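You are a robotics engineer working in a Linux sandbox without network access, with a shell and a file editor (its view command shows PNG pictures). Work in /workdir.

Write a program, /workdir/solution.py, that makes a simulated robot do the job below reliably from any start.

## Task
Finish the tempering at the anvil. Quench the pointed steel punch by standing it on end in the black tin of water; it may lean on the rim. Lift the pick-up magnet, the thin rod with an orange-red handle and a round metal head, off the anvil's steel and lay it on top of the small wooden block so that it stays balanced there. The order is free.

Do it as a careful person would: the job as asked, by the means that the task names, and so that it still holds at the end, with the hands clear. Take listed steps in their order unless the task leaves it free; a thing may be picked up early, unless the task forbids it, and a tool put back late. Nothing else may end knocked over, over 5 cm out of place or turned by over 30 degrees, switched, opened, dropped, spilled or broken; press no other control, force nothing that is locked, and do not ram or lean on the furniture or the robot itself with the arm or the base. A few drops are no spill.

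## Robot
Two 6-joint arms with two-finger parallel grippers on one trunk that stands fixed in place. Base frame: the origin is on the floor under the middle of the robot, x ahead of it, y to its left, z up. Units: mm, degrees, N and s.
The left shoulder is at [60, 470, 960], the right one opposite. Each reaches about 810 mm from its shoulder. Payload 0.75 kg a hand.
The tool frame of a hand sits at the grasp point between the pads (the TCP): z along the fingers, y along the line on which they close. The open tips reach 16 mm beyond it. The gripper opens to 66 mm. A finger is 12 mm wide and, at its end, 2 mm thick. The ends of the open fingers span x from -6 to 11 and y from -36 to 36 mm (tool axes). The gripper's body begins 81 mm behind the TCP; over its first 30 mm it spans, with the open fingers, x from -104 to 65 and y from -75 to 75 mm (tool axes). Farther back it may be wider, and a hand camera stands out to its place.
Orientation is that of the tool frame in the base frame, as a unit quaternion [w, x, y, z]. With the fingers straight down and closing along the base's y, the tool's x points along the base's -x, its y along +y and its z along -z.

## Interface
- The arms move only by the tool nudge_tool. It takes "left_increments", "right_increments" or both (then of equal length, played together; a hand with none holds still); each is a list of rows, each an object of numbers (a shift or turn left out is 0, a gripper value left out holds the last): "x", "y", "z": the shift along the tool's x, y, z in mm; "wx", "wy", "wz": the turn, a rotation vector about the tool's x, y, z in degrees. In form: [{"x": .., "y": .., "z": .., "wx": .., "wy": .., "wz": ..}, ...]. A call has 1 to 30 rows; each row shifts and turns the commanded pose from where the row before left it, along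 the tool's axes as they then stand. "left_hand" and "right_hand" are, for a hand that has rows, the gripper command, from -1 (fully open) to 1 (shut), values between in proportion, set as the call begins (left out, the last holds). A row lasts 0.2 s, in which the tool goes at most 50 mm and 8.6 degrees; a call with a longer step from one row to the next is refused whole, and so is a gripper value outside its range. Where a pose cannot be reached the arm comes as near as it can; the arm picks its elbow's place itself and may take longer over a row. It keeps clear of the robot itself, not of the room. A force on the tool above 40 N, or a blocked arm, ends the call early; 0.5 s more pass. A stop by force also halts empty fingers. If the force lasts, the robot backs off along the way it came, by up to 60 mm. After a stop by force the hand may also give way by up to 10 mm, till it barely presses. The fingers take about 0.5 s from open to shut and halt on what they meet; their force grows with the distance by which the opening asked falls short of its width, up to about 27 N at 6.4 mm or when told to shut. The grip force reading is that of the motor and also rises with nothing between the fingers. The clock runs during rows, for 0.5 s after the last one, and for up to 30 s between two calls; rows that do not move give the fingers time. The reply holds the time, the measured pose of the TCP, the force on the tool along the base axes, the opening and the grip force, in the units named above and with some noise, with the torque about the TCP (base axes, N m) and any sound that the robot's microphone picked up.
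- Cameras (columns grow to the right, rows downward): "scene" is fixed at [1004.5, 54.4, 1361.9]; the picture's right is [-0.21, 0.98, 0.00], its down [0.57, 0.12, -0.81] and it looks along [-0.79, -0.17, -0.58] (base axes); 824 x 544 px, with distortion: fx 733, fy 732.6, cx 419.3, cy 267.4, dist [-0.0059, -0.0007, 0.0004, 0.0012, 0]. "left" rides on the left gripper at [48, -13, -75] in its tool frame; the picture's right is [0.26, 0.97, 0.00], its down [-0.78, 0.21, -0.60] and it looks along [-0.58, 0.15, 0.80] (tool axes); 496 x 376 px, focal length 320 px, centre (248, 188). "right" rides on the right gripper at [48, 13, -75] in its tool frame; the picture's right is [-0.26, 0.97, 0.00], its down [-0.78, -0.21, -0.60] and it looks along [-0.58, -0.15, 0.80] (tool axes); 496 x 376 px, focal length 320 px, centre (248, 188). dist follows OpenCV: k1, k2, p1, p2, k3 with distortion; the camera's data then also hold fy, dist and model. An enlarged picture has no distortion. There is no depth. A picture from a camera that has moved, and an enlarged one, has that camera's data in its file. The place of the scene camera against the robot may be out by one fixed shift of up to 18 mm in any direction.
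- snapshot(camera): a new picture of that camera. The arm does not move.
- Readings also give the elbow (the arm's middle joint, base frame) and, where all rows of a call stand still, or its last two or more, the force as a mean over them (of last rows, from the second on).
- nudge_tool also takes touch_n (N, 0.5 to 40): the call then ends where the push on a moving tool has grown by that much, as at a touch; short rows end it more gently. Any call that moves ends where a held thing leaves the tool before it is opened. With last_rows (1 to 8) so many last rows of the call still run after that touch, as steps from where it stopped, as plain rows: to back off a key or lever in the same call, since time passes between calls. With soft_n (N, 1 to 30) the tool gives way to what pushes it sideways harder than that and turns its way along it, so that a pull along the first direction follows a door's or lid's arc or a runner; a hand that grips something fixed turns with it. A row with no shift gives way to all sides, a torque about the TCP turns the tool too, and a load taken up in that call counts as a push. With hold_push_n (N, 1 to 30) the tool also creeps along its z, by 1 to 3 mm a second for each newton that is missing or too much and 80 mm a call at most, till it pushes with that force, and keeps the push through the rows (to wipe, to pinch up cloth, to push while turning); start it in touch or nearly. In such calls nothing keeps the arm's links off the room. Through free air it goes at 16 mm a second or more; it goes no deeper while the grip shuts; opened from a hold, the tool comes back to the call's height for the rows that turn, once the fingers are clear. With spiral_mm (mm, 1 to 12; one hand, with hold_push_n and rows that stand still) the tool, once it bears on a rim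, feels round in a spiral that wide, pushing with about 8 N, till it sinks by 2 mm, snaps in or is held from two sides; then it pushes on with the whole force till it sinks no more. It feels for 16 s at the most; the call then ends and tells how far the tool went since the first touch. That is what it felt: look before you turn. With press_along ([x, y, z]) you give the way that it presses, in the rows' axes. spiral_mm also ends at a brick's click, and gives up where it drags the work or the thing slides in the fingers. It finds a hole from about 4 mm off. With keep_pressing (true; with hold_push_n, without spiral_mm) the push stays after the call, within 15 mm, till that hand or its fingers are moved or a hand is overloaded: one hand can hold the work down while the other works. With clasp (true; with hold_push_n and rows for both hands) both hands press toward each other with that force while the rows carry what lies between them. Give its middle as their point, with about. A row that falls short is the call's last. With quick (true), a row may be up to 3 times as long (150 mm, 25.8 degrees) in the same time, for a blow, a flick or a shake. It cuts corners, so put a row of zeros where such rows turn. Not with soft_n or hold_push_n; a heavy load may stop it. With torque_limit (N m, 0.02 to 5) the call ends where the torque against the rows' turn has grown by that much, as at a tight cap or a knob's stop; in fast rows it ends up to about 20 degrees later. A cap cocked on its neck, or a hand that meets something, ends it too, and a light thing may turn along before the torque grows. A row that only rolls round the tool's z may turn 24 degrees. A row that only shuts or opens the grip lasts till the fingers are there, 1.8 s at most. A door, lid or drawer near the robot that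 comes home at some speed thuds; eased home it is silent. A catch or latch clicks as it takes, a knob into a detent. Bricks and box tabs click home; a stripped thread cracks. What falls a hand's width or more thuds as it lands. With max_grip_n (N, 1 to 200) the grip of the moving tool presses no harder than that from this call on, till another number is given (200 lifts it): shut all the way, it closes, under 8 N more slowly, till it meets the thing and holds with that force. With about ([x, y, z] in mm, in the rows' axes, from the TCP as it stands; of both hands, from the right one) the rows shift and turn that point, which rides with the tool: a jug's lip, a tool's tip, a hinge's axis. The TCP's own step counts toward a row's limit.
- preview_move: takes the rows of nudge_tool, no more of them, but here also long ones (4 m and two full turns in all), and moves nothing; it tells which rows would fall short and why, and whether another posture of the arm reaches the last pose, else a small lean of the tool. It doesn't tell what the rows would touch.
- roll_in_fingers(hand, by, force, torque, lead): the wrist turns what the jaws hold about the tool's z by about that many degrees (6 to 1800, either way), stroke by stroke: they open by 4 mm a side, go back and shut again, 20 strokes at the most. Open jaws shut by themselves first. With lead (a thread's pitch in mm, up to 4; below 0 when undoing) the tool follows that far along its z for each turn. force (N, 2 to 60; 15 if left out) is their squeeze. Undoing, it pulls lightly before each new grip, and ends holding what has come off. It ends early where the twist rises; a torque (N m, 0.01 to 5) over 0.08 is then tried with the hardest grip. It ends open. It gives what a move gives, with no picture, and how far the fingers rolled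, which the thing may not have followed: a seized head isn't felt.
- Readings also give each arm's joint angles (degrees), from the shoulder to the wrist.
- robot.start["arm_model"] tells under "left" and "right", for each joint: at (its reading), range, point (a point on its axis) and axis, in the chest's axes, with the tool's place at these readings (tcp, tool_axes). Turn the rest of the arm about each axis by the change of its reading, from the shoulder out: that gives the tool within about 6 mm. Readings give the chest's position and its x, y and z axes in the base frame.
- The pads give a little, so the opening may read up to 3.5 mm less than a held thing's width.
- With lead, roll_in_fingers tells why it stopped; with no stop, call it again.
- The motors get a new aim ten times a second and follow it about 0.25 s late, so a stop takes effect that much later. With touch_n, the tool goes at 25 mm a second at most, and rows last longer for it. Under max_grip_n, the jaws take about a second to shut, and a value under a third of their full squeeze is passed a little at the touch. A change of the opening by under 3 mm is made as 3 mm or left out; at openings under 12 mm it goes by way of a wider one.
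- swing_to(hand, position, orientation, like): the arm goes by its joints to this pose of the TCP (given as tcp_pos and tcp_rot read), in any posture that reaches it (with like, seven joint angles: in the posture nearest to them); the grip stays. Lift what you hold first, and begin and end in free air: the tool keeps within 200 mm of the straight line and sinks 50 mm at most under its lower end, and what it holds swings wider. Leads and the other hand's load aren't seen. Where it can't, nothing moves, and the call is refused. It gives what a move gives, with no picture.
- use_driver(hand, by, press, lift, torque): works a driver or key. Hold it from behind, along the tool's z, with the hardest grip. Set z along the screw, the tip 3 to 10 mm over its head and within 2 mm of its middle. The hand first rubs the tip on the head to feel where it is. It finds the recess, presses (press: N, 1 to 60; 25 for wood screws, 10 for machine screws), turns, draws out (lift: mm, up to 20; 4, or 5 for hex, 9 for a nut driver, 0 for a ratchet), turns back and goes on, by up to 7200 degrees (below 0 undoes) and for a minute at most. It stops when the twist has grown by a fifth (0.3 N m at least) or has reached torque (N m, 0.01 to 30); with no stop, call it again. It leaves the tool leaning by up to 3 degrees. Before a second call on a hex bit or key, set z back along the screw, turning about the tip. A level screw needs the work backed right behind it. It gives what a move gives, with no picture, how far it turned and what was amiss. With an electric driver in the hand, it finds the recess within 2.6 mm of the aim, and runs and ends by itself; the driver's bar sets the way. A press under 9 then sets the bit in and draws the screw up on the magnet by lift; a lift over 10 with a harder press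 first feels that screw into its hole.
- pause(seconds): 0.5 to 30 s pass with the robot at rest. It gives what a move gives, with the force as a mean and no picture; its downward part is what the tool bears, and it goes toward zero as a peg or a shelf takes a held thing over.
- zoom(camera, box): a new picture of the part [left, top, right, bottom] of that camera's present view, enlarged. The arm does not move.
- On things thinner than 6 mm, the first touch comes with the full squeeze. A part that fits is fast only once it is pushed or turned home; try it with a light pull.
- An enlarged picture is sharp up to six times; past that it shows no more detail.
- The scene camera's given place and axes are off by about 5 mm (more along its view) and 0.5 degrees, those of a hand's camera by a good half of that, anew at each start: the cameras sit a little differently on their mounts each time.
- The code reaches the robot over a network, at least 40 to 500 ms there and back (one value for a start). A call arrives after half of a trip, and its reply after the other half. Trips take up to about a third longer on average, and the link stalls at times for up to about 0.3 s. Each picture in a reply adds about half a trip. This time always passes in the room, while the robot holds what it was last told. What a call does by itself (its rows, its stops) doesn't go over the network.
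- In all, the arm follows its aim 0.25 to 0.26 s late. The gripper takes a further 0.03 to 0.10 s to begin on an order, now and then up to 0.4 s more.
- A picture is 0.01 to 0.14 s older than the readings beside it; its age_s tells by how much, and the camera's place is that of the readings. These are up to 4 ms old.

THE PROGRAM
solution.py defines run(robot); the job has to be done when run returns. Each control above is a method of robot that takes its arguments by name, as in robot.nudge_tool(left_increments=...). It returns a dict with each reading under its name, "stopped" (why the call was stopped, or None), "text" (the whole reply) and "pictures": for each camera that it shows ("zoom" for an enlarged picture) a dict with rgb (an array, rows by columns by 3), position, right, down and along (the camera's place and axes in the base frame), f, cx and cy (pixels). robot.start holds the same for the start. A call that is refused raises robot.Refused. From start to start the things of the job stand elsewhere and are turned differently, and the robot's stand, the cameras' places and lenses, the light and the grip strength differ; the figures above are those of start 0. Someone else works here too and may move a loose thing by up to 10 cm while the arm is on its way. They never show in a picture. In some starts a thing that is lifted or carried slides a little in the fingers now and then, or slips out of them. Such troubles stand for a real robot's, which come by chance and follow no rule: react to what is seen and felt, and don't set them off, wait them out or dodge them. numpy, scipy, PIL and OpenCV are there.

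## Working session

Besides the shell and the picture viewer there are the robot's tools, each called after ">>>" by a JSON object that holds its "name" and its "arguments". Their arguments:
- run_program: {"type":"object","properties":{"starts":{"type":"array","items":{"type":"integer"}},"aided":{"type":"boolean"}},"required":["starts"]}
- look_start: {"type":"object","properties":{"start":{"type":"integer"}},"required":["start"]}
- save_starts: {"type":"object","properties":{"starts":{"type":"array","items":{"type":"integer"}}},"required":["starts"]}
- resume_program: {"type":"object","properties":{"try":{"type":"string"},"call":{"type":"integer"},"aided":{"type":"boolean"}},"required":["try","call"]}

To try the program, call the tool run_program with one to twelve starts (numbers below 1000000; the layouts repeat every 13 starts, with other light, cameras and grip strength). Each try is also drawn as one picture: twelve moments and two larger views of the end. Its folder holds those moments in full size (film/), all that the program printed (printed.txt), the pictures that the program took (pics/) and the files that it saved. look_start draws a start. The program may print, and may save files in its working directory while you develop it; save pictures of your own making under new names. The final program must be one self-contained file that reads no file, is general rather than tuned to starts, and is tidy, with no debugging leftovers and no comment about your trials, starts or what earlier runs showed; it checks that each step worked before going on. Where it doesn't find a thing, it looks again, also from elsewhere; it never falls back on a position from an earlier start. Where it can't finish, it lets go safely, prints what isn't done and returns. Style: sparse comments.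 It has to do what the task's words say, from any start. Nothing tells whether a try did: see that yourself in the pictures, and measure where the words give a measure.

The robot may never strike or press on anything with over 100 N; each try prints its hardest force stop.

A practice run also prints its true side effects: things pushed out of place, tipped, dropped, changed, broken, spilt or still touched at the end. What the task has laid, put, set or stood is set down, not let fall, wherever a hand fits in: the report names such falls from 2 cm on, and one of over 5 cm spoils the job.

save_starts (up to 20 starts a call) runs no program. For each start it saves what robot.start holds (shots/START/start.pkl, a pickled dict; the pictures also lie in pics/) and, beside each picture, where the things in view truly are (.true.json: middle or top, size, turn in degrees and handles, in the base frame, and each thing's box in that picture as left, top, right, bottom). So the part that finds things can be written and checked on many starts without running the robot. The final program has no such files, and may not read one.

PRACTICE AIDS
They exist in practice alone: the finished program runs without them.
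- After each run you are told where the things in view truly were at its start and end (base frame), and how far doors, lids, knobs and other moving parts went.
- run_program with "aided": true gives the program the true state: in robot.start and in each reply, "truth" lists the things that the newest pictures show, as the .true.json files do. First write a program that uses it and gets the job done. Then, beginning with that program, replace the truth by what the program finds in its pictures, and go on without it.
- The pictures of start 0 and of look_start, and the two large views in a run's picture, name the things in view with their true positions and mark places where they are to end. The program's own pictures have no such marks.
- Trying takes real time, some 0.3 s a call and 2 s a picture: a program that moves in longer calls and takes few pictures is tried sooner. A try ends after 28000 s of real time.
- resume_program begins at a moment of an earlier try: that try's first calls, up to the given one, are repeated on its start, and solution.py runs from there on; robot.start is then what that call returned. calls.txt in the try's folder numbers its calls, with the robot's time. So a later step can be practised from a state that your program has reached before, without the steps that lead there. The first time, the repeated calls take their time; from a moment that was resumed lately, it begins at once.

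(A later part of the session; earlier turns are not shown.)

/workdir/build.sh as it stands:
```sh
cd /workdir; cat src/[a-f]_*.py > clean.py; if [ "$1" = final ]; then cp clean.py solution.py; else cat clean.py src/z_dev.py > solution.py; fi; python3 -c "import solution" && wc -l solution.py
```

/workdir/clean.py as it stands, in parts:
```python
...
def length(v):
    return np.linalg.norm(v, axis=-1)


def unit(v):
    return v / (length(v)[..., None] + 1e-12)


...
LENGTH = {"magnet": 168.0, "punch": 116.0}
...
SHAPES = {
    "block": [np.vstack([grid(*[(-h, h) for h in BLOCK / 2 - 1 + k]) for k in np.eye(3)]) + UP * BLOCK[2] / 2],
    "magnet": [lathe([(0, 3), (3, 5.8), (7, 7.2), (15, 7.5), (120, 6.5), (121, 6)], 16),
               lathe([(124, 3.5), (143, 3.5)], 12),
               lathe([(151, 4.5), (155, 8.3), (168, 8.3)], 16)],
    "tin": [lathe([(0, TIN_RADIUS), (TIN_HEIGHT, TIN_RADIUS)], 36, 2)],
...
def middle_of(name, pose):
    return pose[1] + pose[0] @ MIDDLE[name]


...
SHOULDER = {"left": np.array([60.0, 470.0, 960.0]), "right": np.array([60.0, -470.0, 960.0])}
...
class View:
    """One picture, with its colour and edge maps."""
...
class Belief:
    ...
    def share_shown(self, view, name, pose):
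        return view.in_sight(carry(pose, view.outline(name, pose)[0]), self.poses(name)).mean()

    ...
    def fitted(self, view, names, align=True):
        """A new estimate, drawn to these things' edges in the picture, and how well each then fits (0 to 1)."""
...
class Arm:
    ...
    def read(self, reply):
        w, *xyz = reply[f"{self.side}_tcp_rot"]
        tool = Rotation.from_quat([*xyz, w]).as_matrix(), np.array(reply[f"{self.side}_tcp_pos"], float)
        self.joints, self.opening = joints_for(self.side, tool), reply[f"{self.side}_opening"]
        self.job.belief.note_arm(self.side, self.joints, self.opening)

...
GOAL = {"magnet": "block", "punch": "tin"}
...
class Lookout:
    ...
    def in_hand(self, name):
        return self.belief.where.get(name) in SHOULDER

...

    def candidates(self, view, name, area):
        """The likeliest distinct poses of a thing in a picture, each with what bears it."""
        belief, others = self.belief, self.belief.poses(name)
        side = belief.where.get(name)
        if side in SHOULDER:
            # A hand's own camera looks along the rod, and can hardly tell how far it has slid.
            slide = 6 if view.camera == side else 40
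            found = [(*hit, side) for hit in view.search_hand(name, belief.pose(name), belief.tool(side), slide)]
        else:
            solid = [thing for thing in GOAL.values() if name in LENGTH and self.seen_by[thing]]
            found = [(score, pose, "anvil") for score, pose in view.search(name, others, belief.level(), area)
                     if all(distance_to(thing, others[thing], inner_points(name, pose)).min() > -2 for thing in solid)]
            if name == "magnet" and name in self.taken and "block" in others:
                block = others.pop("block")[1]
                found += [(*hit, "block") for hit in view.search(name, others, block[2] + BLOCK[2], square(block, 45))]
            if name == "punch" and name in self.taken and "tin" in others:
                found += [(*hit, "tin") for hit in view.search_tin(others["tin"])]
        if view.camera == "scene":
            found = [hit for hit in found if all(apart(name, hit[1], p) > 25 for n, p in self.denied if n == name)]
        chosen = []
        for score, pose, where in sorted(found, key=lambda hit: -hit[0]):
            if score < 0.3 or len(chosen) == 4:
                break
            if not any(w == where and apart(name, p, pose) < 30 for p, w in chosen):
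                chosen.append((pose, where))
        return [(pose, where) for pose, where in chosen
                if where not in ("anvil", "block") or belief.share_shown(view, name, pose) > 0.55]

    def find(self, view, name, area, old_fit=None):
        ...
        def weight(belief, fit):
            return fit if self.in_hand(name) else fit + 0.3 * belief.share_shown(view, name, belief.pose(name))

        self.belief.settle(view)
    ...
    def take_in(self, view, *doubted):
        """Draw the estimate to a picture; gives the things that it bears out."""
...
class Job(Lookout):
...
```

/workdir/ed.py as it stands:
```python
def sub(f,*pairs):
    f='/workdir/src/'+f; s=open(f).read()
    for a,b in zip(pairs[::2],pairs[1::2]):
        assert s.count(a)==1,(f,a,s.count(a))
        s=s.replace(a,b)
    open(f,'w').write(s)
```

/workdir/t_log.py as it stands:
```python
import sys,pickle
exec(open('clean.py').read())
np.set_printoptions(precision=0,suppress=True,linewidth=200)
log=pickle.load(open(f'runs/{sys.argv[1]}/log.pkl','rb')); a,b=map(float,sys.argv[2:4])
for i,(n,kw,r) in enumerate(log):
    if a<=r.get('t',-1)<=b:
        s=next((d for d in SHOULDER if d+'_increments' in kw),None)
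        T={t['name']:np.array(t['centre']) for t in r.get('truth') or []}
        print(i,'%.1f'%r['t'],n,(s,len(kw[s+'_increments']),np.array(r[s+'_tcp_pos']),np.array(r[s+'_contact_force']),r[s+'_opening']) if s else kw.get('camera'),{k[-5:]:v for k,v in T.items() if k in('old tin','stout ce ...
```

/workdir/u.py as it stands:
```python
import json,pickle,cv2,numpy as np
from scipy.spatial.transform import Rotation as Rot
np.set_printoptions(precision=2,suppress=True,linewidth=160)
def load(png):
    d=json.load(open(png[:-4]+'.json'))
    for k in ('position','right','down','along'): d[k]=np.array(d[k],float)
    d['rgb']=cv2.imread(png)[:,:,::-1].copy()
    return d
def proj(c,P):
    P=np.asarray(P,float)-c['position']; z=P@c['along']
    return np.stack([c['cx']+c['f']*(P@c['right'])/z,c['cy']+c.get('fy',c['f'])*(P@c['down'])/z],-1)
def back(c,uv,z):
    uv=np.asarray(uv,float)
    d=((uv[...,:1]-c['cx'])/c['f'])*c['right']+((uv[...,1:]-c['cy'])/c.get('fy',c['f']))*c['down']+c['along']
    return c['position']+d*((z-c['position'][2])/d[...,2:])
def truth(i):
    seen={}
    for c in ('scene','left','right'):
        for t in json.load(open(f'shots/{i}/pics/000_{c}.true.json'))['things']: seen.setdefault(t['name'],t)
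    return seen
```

```bash
cd /workdir && cat d.sh; cut -c1-230 runs/022_start172/dev.txt | head -70
```

```text
# compact log: sh d.sh RUN [looks]
if [ -n "$2" ]; then sed -E 's/\|\?[a-z]*\.?[0-9.]*//g; s/(mag|blo|tin|pun)@/\1/g' runs/$1/dev.txt | sed 's/  */ /g' | cut -c1-170; else grep -v 'look#' runs/$1/dev.txt | sed 's/  */ /g' | cut -c1-170; fi
    0 look#1 scene ||?ablo.70|?ablo.38|?ablo.36|?ablo.29|?amag.48|?amag.39|?amag.21|?amag.32|?atin.49|?atin.20|?atin.17|?atin.16|?apun.56|?apun.43|?apun.44|?apun.53|?amag.48|?amag.39|?apun.59|?apun.57 => blo@a[0,-5,0] mag@a[1,-7,0
    8 look#2 scene blo.74 mag.58 tin.61 pun.56||?ablo.74|?amag.58|?amag.39|?amag.31|?amag.34|?atin.61|?apun.57|?apun.54|?apun.55|?apun.58|?amag.58|?amag.40|?apun.56|?apun.53 => blo@a[0,-5,0] mag@a[1,-8,0] tin@a[0,-5,0] pun@a[133,2
    8 look#3 scene blo.79 mag.65||?amag.65|?amag.44|?amag.28|?amag.23|?amag.65|?amag.42 => blo@a[0,-5,0] mag@a[1,-8,0] tin@a[0,-5,0] pun@a[134,295,0] lead 1.11 0.30
    8 look#4 scene tin.57 pun.49||?apun.57|?apun.57|?apun.51|?apun.54|?apun.50|?apun.47 => blo@a[0,-4,0] mag@a[1,-7,0] tin@a[0,-5,0] pun@a[133,294,0] lead 1.11 0.38
    8 grip magnet right s=95 a=12 r=-10 flip=True lee 7
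   24 look#5 right blo.81 mag.52||?amag.52|?amag.46|?amag.29|?amag.31|?amag.53|?amag.40 => blo@a[-2,-4,0] mag@a[0,-7,0] tin@a[-1,-5,0] pun@a[132,295,0] lead 1.36 0.38
   24 look#6 scene blo.69 mag.69||?amag.69|?amag.37|?amag.38|?amag.69|?amag.39 => blo@a[-2,-4,0] mag@a[-1,-7,0] tin@a[-1,-5,0] pun@a[132,294,0] lead 1.49 0.38
   33 sink 32 False at [-2.6  2.3 32.1] rot 0.3 Fmax 22
   33 look#7 right mag.55||?amag.55|?amag.51|?amag.38|?amag.29|?amag.56|?amag.39 => blo@a[-1,-3,0] mag@a[0,-6,0] tin@a[-1,-4,0] pun@a[133,295,0] lead 1.69 0.38
   33 look#8 scene blo.70 mag.60||?amag.28|?amag.60|?amag.26 => blo@a[-1,-3,-1] mag@a[0,-6,0] tin@a[-1,-4,0] pun@a[133,295,0] lead 1.80 0.38
   39 sink 20 False at [-1.1 -1.  20. ] rot 0.3 Fmax 27
   44 sink -1.0 False at [-0.8  0.6 -2.9] rot 0.2 Fmax 30
   47 shut 14.0
   50 look#9 right |mag.65|mag.64|mag.68|mag.45|mag.32 => blo@a[-2,-3,-1] mag@r[0,-7,-2] tin@a[-1,-4,0] pun@a[133,295,0] lead 1.80 0.38
   50 place magnet block [ 504. -187.  787.] h=100 lean 90
   58 look#10 right blo.90|mag.52|mag.53|mag.54|mag.51|mag.41 => blo@a[0,-5,-1] mag@r[1,-6,-2] tin@a[0,-5,0] pun@a[133,294,0] lead 1.80 0.38
   58 look#11 scene blo.69 tin.59| => blo@a[0,-5,-1] mag@r[1,-6,-3] tin@a[0,-6,0] pun@a[133,294,0] lead 1.80 0.38
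   63 sink 18 False at [-0.   0.2 16.6] rot 0.2 Fmax 25
   70 sink -8 True at [ 3.2  0.9 -1.8] rot 1.0 Fmax 11
   72 look#12 right blo.84|mag.61|mag.60|mag.65|mag.49|mag.31 => blo@a[1,-4,-1] mag@r[1,-6,-3] tin@a[1,-5,0] pun@a[133,294,0] lead 1.80 0.38
   72 look#13 scene blo.74| => blo@a[1,-4,-1] mag@r[1,-6,-3] tin@a[1,-5,0] pun@a[133,294,0] lead 1.80 0.38
   81 look#14 right blo.85 mag.60||?bmag.59|?bmag.42|?bmag.28 => blo@a[1,-4,-1] mag@b[1,-6,0] tin@a[1,-5,0] pun@a[133,295,0] lead 1.80 0.38
   81 look#15 scene blo.77 mag.61 tin.61||?bmag.60|?bmag.36|?bmag.17 => blo@a[1,-4,-1] mag@b[1,-6,0] tin@a[1,-5,1] pun@a[134,295,0] lead 1.80 0.38
   81 grip punch left s=52 a=-6 r=-15 flip=True lee 8
   99 look#16 left pun.46||?apun.44|?apun.38|?apun.41|?apun.38|?apun.51|?apun.50 => blo@a[1,-4,-1] mag@b[1,-6,0] tin@a[1,-5,1] pun@a[134,294,0] lead 1.80 0.38
   99 look#17 scene tin.56 pun.50||?apun.46|?apun.45|?apun.52|?apun.54|?apun.50|?apun.46 => blo@a[1,-4,-1] mag@b[1,-6,0] tin@a[1,-5,1] pun@a[134,293,0] lead 1.80 0.47
  108 sink 32 False at [ 1.1 -3.  33.8] rot 0.5 Fmax 25
  108 look#18 left pun.36|||?apun.27|?apun.28|?apun.32|?apun.32 => blo@a[1,-4,-1] mag@b[1,-6,0] tin@a[1,-5,1] pun@a[134,293,0] lead 1.80 0.47
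  108 look#19 scene tin.57 pun.50||?apun.53|?apun.54|?apun.51|?apun.42|?apun.50|?apun.52 => blo@a[1,-4,-1] mag@b[1,-6,0] tin@a[1,-5,1] pun@a[134,293,0] lead 1.80 0.47
  114 sink 20 False at [-0.  -3.1 20.6] rot 0.5 Fmax 8
  117 sink 2.5 False at [ 0.1 -0.4  2.2] rot 0.4 Fmax 25
  120 shut 0.0
  122 TROUBLE the fingers missed the punch
  131 look#20 scene blo.76 mag.60 tin.58||?apun.44|?apun.41|?apun.42|?apun.43 => blo@a[1,-4,-1] mag@b[1,-6,0] tin@a[1,-5,1] lead 1.80 0.47
  142 look#21 right tin.53||?apun.47|?apun.47|?apun.48|?apun.47 => blo@a[1,-3,0] mag@b[1,-5,0] tin@a[2,-4,0] lead 1.80 0.47
  157 look#22 left tin.16|||?atin.23|?apun.43|?apun.45|?apun.41|?apun.45 => blo@a[1,-3,0] mag@b[1,-5,0] tin@a[2,-4,0] lead 1.80 0.47
  164 look#23 scene blo.75 mag.59||?atin.19|?atin.20|?atin.16|?atin.19|?apun.45|?apun.40|?apun.44|?apun.41 => blo@a[1,-3,0] mag@b[1,-5,0] lead 1.80 0.47
  171 look#24 right blo.61 mag.77||?atin.56|?atin.14|?atin.22|?atin.23|?apun.62|?apun.58|?apun.48|?apun.46|?apun.63|?apun.59 => blo@a[1,-3,-1] mag@b[1,-5,0] tin@a[4,-3,0] pun@a[1,-2,0] lead 1.80 0.26
  171 grip punch right s=33 a=6 r=0 flip=False lee 10
  183 look#25 right tin.63 pun.58||?apun.58|?apun.57|?apun.42|?apun.48|?apun.58|?apun.57 => blo@a[1,-3,-1] mag@b[1,-5,-1] tin@a[3,-4,0] pun@a[1,-2,0] lead 1.80 0.26
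  183 look#26 scene blo.76 mag.63 tin.56 pun.71||?apun.71|?apun.57 => blo@a[1,-3,-1] mag@b[0,-5,-1] tin@a[2,-4,0] pun@a[1,-3,0] lead 1.80 0.26
  191 sink 32 False at [ 1.6 -0.2 32.3] rot 0.4 Fmax 27
  191 look#27 right tin.66 pun.62||?apun.53|?apun.54|?apun.39|?apun.34|?apun.63|?apun.50 => blo@a[1,-3,-1] mag@b[0,-5,-1] tin@a[2,-4,0] pun@a[1,-3,0] lead 1.80 0.26
  191 look#28 scene blo.76 mag.63 tin.55| => blo@a[1,-3,-1] mag@b[0,-5,-1] tin@a[1,-4,0] pun@a[1,-3,0] lead 1.80 0.26
  197 sink 20 False at [-1.7 -1.6 16.7] rot 0.6 Fmax 20
  202 sink 2.5 False at [-0.1 -0.  -0.7] rot 0.3 Fmax 23
  205 shut 21.2
  209 look#29 right |pun.72|pun.77|pun.39|pun.40|pun.36 => blo@a[1,-3,-1] mag@b[0,-5,-1] tin@a[1,-4,0] pun@r[0,0,0] lead 1.80 0.26
  212 look#30 right |pun.81|pun.85|pun.39|pun.41|pun.39 => blo@a[1,-3,-1] mag@b[1,-5,-2] tin@a[1,-4,0] pun@r[1,0,-1] lead 1.80 0.26
  212 place punch anvil [527. -51. 731.] h=-30 lean 90
  222 TEXT ['heard: thud, thud, thud, thud']
  224 look#31 right |pun.90|pun.92|pun.52|pun.45|pun.33 => blo@a[1,-3,-1] mag@b[1,-5,-2] tin@a[1,-4,0] pun@r[0,-3,0] lead 1.80 0.26
  224 look#32 scene blo.78 mag.04 tin.59|blo.78 tin.59|pun.79|pun.78|pun.58|pun.36|pun.23 => blo@a[1,-3,-1] mag@b[1,-5,-2] tin@a[1,-4,0] pun@r[2,-3,0] lead 1.80 0.26
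  228 sink 18 False at [-2.3  0.  16.2] rot 0.5 Fmax 30
  234 sink -8 True at [1.5 3.6 1. ] rot 1.0 Fmax 26
  236 look#33 right |pun.87|pun.86|pun.48|pun.33|pun.38 => blo@a[1,-3,-1] mag@b[1,-5,-3] tin@a[1,-4,0] pun@r[1,-3,-1] lead 1.80 0.26
  236 look#34 scene blo.78 mag.05 tin.58|blo.78 tin.58|pun.69|pun.67|pun.62|pun.41|pun.60 => blo@a[1,-3,-1] mag@b[1,-5,-2] tin@a[2,-4,1] pun@r[2,-3,-1] lead 1.80 0.26
  246 look#35 right pun.77||?apun.77|?apun.73|?apun.48|?apun.38|?apun.77|?apun.72 => blo@a[1,-4,-1] mag@b[1,-6,-2] tin@a[2,-5,1] pun@a[1,-4,0] lead 1.80 0.64
  246 look#36 scene blo.78 mag.04 tin.56 pun.60|blo.78 tin.55 pun.60||?apun.60|?apun.46|?apun.39|?apun.29|?apun.60|?apun.54 => blo@a[1,-4,-1] mag@b[1,-6,-2] tin@a[2,-5,1] pun@a[1,-4,0] lead 1.80 0.64
  256 look#37 scene blo.77 mag.05 tin.60 pun.65|blo.77 tin.60 pun.65||?apun.65|?apun.58 => blo@a[1,-4,-1] mag@b[1,-6,-2] tin@a[2,-5,1] pun@a[1,-4,0] lead 1.80 0.99
  261 look#38 right blo.68 mag.03 pun.73|blo.68 pun.73||?apun.72|?apun.63 => blo@a[1,-3,-1] mag@b[1,-6,-2] tin@a[2,-5,1] pun@a[1,-4,0] lead 1.80 0.99
  270 look#39 left blo.11 mag.07|||?ablo.50|?ablo.28|?ablo.26 => blo@a[14,47,0] mag@b[1,-6,-2] tin@a[2,-5,1] pun@a[1,-4,0] lead 1.80 0.99
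  276 look#40 scene blo.07 tin.59 pun.65|tin.59 pun.65||?ablo.75|?ablo.41|?ablo.36|?ablo.28|?apun.63|?apun.59 => blo@a[1,-4,0] tin@a[2,-5,1] pun@a[1,-5,0] lead 1.80 1.30
  281 look#41 right tin.61 pun.65||?apun.65|?apun.58 => blo@a[1,-4,0] tin@a[2,-5,1] pun@a[1,-4,0] lead 1.80 1.68
  290 look#42 left blo.14 tin.08 pun.12|||?ablo.65|?ablo.69|?ablo.29|?ablo.28|?atin.15|?atin.21|?apun.70|?apun.66|?apun.47|?apun.44|?apun.71|?apun.68 => blo@a[16,35,0] tin@a[2,-5,1] pun@a[13,32,0] lead 1.80 0.31
  297 look#43 scene blo.18 pun.14|||?ablo.75|?ablo.41|?ablo.36|?ablo.28|?atin.19|?atin.16|?atin.20|?atin.16|?apun.60|?apun.58|?apun.44|?apun.41|?apun.61|?apun.58 => blo@a[1,-4,0] pun@a[2,-5,0] lead 1.80 0.33
  297 TROUBLE the magnet and the tin can't be made out
  297 look#44 scene blo.75 pun.61||?atin.58|?atin.18|?atin.17|?atin.20|?apun.61|?apun.57 => blo@a[1,-4,0] pun@a[2,-5,0] tin@a[2,-5,0] lead 1.80 0.54
  308 look#45 right pun.71 tin.54||?apun.71|?apun.64 => blo@a[1,-4,0] pun@a[2,-5,0] tin@a[2,-5,0] lead 1.80 0.87
  320 look#46 left blo-.02 pun.03 tin.15|||?ablo.58|?ablo.17|?atin.18|?atin.14|?apun.62|?apun.62|?apun.46|?apun.45|?apun.61|?apun.64 => blo@a[13,56,0] pun@a[19,39,0] tin@a[2,-5,0] lead 1.80 0.13
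```

View /workdir/runs/022_start172/film.png

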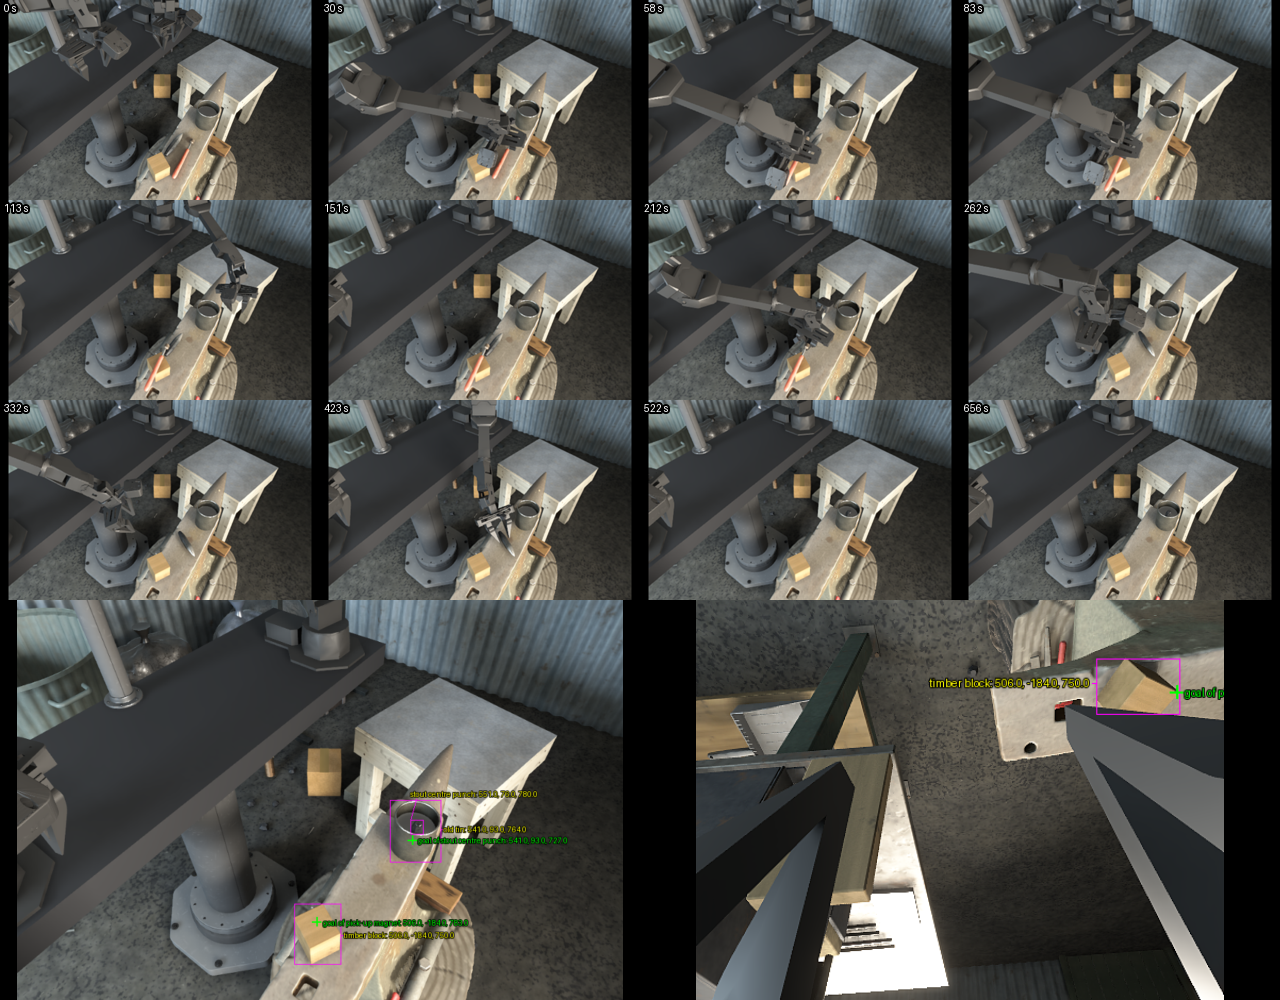

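```bash
cd /workdir && python3 t_log.py 022_start172 195 226; cat ov.py; python3 ov.py 022_start172 29 30 31 32
```

```text
80 195.2 nudge_tool ('right', 2, array([497., -94., 766.]), array([-3., -2.,  5.]), 40.0) {'punch': array([495., -70., 731.]), 'd tin': array([539.,  94., 764.]), 'andle': array([ 517., -219.,  788.])} 
81 196.8 nudge_tool ('right', 4, array([495., -94., 753.]), array([-14., -13.,   4.]), 40.0) {'punch': array([495., -70., 731.]), 'd tin': array([539.,  94., 764.]), 'andle': array([ 517., -219.,  788.])} 
82 198.7 nudge_tool ('right', 5, array([497., -92., 744.]), array([-6., -4.,  6.]), 40.0) {'punch': array([495., -70., 731.]), 'd tin': array([539.,  94., 764.]), 'andle': array([ 517., -219.,  788.])} 
83 200.2 nudge_tool ('right', 3, array([497., -92., 739.]), array([-6., -4.,  5.]), 40.0) {'punch': array([495., -70., 731.]), 'd tin': array([539.,  94., 764.]), 'andle': array([ 517., -219.,  788.])} 
84 201.7 nudge_tool ('right', 3, array([496., -93., 736.]), array([-16., -14.,   7.]), 39.6) {'punch': array([495., -70., 731.]), 'd tin': array([539.,  94., 764.]), 'andle': array([ 517., -219.,  788.])} 
85 203.2 nudge_tool ('right', 3, array([497., -93., 736.]), array([-12., -10.,  -1.]), 40.0) {'punch': array([495., -70., 731.]), 'd tin': array([539.,  94., 764.]), 'andle': array([ 517., -219.,  788.])} 
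86 204.7 nudge_tool ('right', 2, array([497., -93., 736.]), array([-3., -2.,  1.]), 21.2) {'punch': array([496., -69., 731.]), 'd tin': array([539.,  94., 764.]), 'andle': array([ 517., -219.,  788.])} 
87 208.8 nudge_tool ('right', 16, array([496., -95., 761.]), array([ 22.,  18., -10.]), 21.2) {'punch': array([495., -71., 755.]), 'd tin': array([539.,  94., 764.]), 'andle': array([ 517., -219.,  788.])} 
89 212.0 nudge_tool ('right', 7, array([496., -94., 781.]), array([ 16.,  15., -11.]), 21.2) {'punch': array([494., -71., 775.]), 'd tin': array([539.,  94., 764.]), 'andle': array([ 516., -219.,  788.])} 
91 222.4 nudge_tool ('right', 30, array([503., -37., 774.]), array([6., 5., 3.]), 21.2) {'punch': array([529., -53., 767.]), 'd tin': array([539.,  94., 764.])} 
92 223.7 nudge_tool ('right', 2, array([503., -34., 773.]), array([5., 5., 3.]), 21.2) {'punch': array([529., -52., 766.]), 'd tin': array([539.,  94., 764.])} 
# overlay beliefs on a run's pictures: python3 ov.py RUN k1 k2 ... -> v/ov.png
import sys,pickle
exec(open('clean.py').read())
run=sys.argv[1]; log=pickle.load(open(f'runs/{run}/log.pkl','rb')); views=pickle.load(open(f'runs/{run}/views.pkl','rb'))
pics=[r['pictures'] for _,_,r in log if r['pictures']]
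out=[]
for k in map(int,sys.argv[2:]):
    kk,cam,pose,P,b=next(v for v in views if v[0]==k); p=pics[k-1]; p=p.get('zoom') or p[cam]
    v=View(cam,p); v.pose=pose; img=np.ascontiguousarray(p['rgb'][...,::-1]).copy(); s=640/img.shape[1]; img=cv2.resize(img,None,fx=s,fy=s,interpolation=cv2.INTER_CUBIC if s>1 else cv2.INTER_AREA)
    for n,ps in P.items():
        if v.depth(middle_of(n,ps))<30: continue
        for u in v.project(carry(ps,v.outline(n,ps)[0]))[::2]: cv2.circle(img,tuple(((u+.5)*s).astype(int).tolist()),1,(0,255,0),-1)
    cv2.putText(img,f'#{k} {cam}',(5,18),0,.6,(0,255,255),2); out.append(np.pad(img,((0,max(0,486-len(img))),(0,0),(0,0)))[:486])
if len(out)%2 and len(out)>1: out.append(0*out[0])
cv2.imwrite('v/ov.png',out[0] if len(out)==1 else np.vstack([np.hstack(out[i:i+2]) for i in range(0,len(out),2)]))
```

View /workdir/v/ov.png

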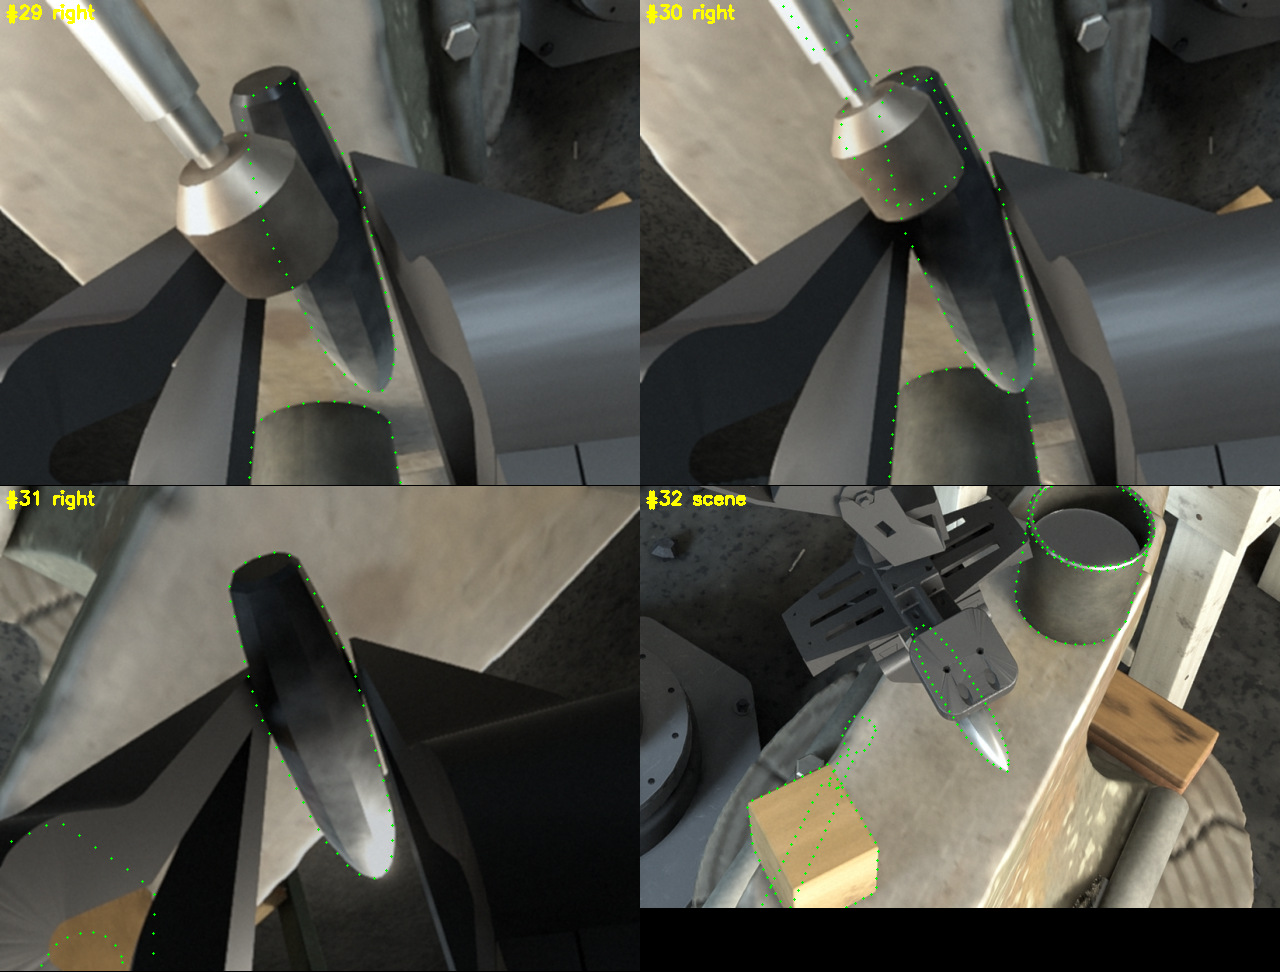

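```bash
cd /workdir && python3 ov.py 022_start172 2 4 5 16; cat t_first.py; cat t_hand.py
```

```text
import sys,pickle,time
exec(open('clean.py').read())
from u import truth
class R: Refused=KeyError
def tm(T,name):
    if name == 'magnet': return np.array(T['magnet handle']['centre']) + 37.5 * unit(np.array(T['magnet handle']['axis']))
    return np.array(T[{'tin':'old tin','block':'timber block','punch':'stout centre punch'}[name]]['centre'])
for i in map(int,sys.argv[1:]):
    r=R(); r.start=pickle.load(open(f'shots/{i}/start.pkl','rb')); j=Job(r); T=truth(i)
    for side in SHOULDER: j.belief=j.belief.fitted(j.first[side],[side])[0]
    j.take_in(j.first['scene']); out=''
    for n in SHAPES:
        if n not in j.belief.where: out+=f' {n}:none'; continue
        if n=='magnet' and 'magnet handle' not in T: out+=' (mag hidden)'; continue
        d=length((middle_of(n,j.belief.pose(n))-tm(T,n))[:2])
        if d>32: out+=f' {n}:BAD{d:.0f}'
    if out: print(i,i%13,out,flush=True)
# replay the in-hand phases of runs through the present perception: python3 t_hand.py [-v] RUNPREFIX...
import sys,pickle,glob,os
os.environ['OMP_NUM_THREADS']='1'
exec(open('clean.py').read())
from multiprocessing import Pool
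cv2.setNumThreads(1)
def true_mid(T,name):
    T={t['name']:t for t in T or []}
    try:
        if name=='magnet':
            if 'magnet handle' in T: return np.array(T['magnet handle']['centre'])+37.5*unit(np.array(T['magnet handle']['axis']))
            return None
        if name=='punch': return np.array(T['stout centre punch']['centre'])
        return np.array(T[{'tin':'old tin','block':'timber block'}[name]]['centre'])-UP*{'tin':44,'block':30}[name]
    except KeyError: return None
def mid(n,p): return p[1]+58*p[0][:,0] if n=='punch' else middle_of(n,p)
V='-v' in sys.argv
_f=Belief.fitted
def fitted(s,view,names,align=True):
    new,fits=_f(s,view,names,align); view.notes=getattr(view,'notes',[])+[' '.join(f'{n[:3]}{v:.2f}'.replace('0.','.') for n,v in fits.items())]; return new,fits
Belief.fitted=fitted
def one(d):
    log=pickle.load(open(d+'/log.pkl','rb')); views=pickle.load(open(d+'/views.pkl','rb'))
    class R: start=log[0][2]
    idx=[i for i,(n,kw,r) in enumerate(log) if r['pictures']]; out=[]; fixed={}
    for n in('tin','block'):
        fixed[n]=next(t for _,_,r in log if (t:=true_mid(r.get('truth'),n)) is not None)
    for a,(k,cam,pose,P,st) in enumerate(views[:-1]):
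        nx=views[a+1][4]['where']
        for name in LENGTH:
            if st['where'].get(name) not in SHOULDER and nx.get(name) in SHOULDER:
                side=nx[name]; job=Job(R); job.belief.__dict__.update(copy.deepcopy(st))
                for n in st['where']: job.seen_by[n]={'scene'}
                job.lead={n:1. for n in LENGTH}
                b=a+1
                while b<len(views) and views[b][4]['where'].get(name)==side: b+=1
                shut=max(i for i in range(idx[k-1],idx[views[a+1][0]-1]) if log[i][1].get(side+'_hand')==1)
                s=f'{d[5:]} {name[:3]}:'; old=''
                for i in range(idx[k-1]+1,idx[views[b-1][0]-1]+1):
                    n,kw,r=log[i]
                    if n=='nudge_tool':
                        for arm in job.arms.values(): arm.read(r)
                        if i==shut: job.belief.grip(name,side,IN_HAND); job.taken[name]=job.belief.tool(side),job.belief.pose(name)
                    elif r['pictures']:
                        c=kw['camera']; v=View(c,r['pictures'].get('zoom') or r['pictures'][c]); good=job.take_in(v,name)
                        t=true_mid(r.get('truth'),name); kk=idx.index(i)+1
                        def err(P):
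                            if t is None or name not in P: return '?'
                            e=mid(name,P[name])-t-np.mean([P[n][1]-fixed[n] for n in fixed if n in P],0)*[1,1,0]; return '%.0f'%length(e)
                        s+=f" {c[0] if c!=side else 'h'}{err(job.belief.poses())}{'' if name in good else '!'}{'' if job.seen_by[name] else 'X'}"
                        old+=' '+err(next(x[3] for x in views if x[0]==kk))
                        if V:
                            g=chain(inverse(job.belief.pose(name)),job.belief.tool(side))
                            print(kk,c,'|'.join(v.notes),err(job.belief.poses()),'s=%.0f d=%.0f a=%.0f'%(g[1][0],g[1][2],np.degrees(np.arcsin(g[0][0,2]))),np.sqrt(np.diag(job.belief.cov)[job.belief.slot[name]]).round(1))
                out.append(s+('   was'+old if '-o' in sys.argv else ''))
    return '\n'.join(out)
ds=sorted(sum([glob.glob(f'runs/{p}*') for p in sys.argv[1:] if p[0]!='-'],[]))
if V:
    for d in ds: print(one(d))
else:
    with Pool(2) as p:
        for s in p.imap(one,ds): print(s,flush=True)
```

View /workdir/v/ov.png

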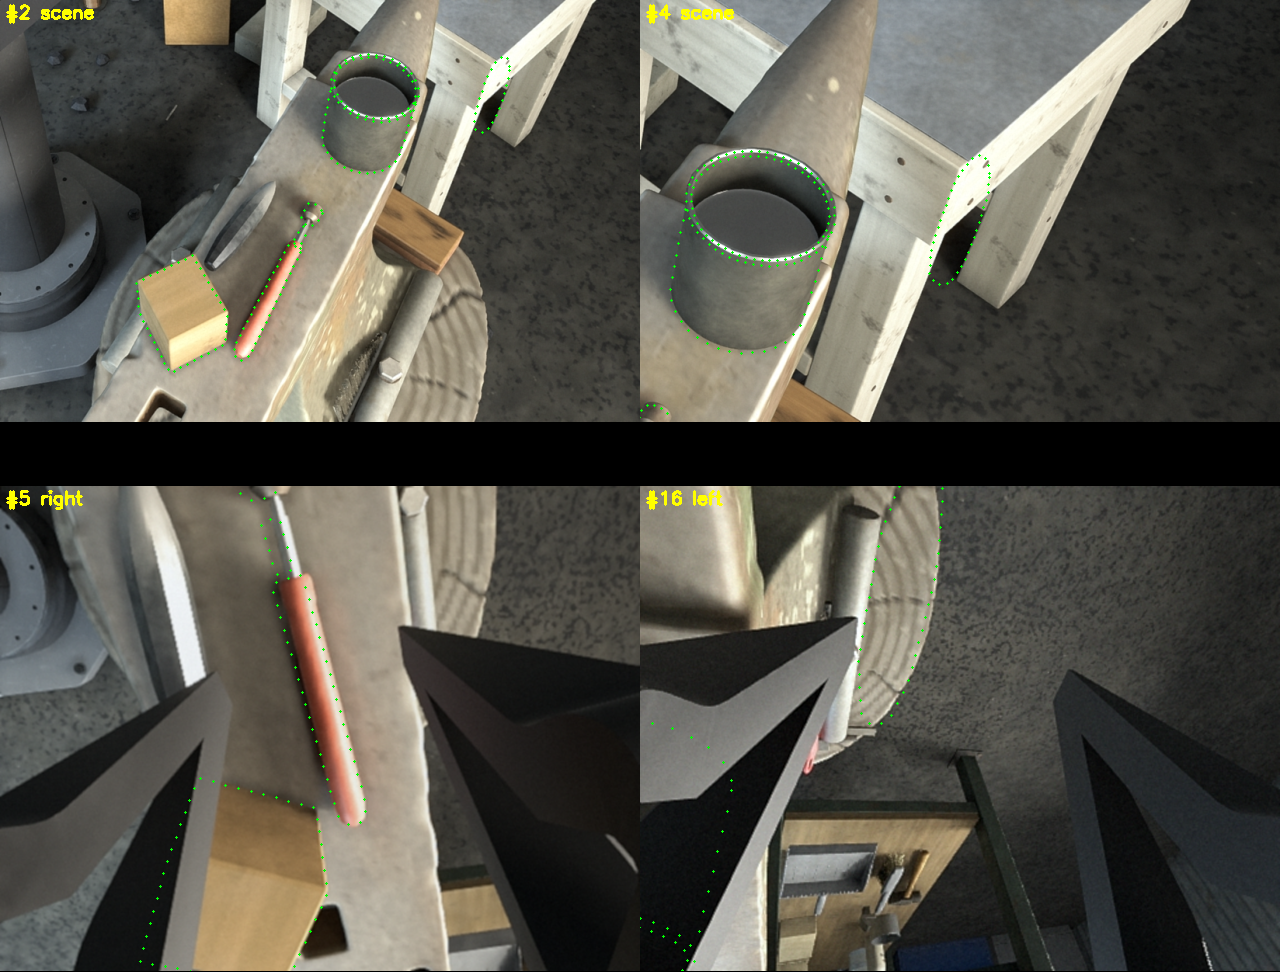

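```bash
cd /workdir && cat > t_first3.py <<'EOF'
# first scene look of every logged start: which things are found wrongly
import sys,pickle,glob,os
os.environ['OMP_NUM_THREADS']='1'
exec(open('clean.py').read())
from multiprocessing import Pool
cv2.setNumThreads(1)
def tm(T,name):
    if name == 'magnet': return np.array(T['magnet handle']['centre']) + 37.5 * unit(np.array(T['magnet handle']['axis']))
    return np.array(T[{'tin':'old tin','block':'timber block','punch':'stout centre punch'}[name]]['centre'])
def one(d):
    log=pickle.load(open(d+'/log.pkl','rb'))
    class R: start=log[0][2]
    T={}
    for _,_,r in log[:8][::-1]: T.update({t['name']:t for t in r.get('truth') or []})
    j=Job(R)
    for side in SHOULDER: j.belief=j.belief.fitted(j.first[side],[side])[0]
    def state():
        out=''
        for n in SHAPES:
            if n not in j.belief.where: out+=f' {n}:none'; continue
            try: e=length((middle_of(n,j.belief.pose(n))-tm(T,n))[:2])
            except KeyError: continue
            if e>32: out+=f' {n}:BAD{e:.0f}'
        return out
    j.take_in(j.first['scene']); a=state(); b='-'
    for n,kw,r in log[1:]:
        if n=='nudge_tool':
            for arm in j.arms.values(): arm.read(r)
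        elif r['pictures']:
            if a: j.take_in(View('scene',r['pictures'].get('zoom') or r['pictures']['scene']),*SHAPES); b=state()
            break
    return f'{d[5:]} {a} => {b}' if a else ''
ds={d.split('start')[1]:d for d in sorted(glob.glob('runs/0[12]*')) if os.path.exists(d+'/log.pkl')}
print(len(ds))
with Pool(2) as p:
    for s in p.imap(one,list(ds.values())):
        if s: print(s,flush=True)
EOF
cat > e.py <<'EOF'
from ed import sub
sub('f_job.py', '''    def candidates(self, view, name, area):
''', '''    def remoteness(self, name, pose):
        """A rod is the less likely the farther it lies from the line between the block and the tin."""
        if name not in LENGTH or not all(self.seen_by[thing] for thing in GOAL.values()):
            return 0.0
        line = np.linspace(*(self.belief.pose(thing)[1] for thing in GOAL.values()), 20)
        return max(length((line - middle_of(name, pose))[:, :2]).min() - 60, 0) / 400

    def candidates(self, view, name, area):
''', '''        for score, pose, where in sorted(found, key=lambda hit: -hit[0]):
            if score < 0.3 or len(chosen) == 4:
                break
            if not any(''', '''        found = [hit for hit in found if hit[0] >= 0.3]
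        for _, pose, where in sorted(found, key=lambda hit: self.remoteness(name, hit[1]) * (side not in SHOULDER) - hit[0]):
            if len(chosen) == 4:
                break
            if not any(''', '''            return fit if self.in_hand(name) else fit + 0.3 * belief.share_shown(view, name, belief.pose(name))
''', '''            if self.in_hand(name):
                return fit
            pose = belief.pose(name)
            return fit + 0.3 * belief.share_shown(view, name, pose) - self.remoteness(name, pose)
''')
EOF
time python3 t_first3.py; python3 e.py && sh build.sh && time python3 t_first3.py
```

```text
86
015_start109  tin:none => 
016_start120  block:none magnet:none => 
018_start134  punch:none => 
019_start145  punch:BAD171 => 
020_start163  punch:none => 
022_start172  punch:BAD320 =>  punch:BAD320
1555 solution.py
86
015_start109  tin:none => 
016_start120  block:none magnet:none => 
018_start134  punch:none => 
019_start145  punch:BAD171 => 
020_start163  punch:none => 
real	2m19.626s
user	4m25.610s
sys	0m3.411s

real	2m13.678s
user	4m18.810s
sys	0m2.230s
```

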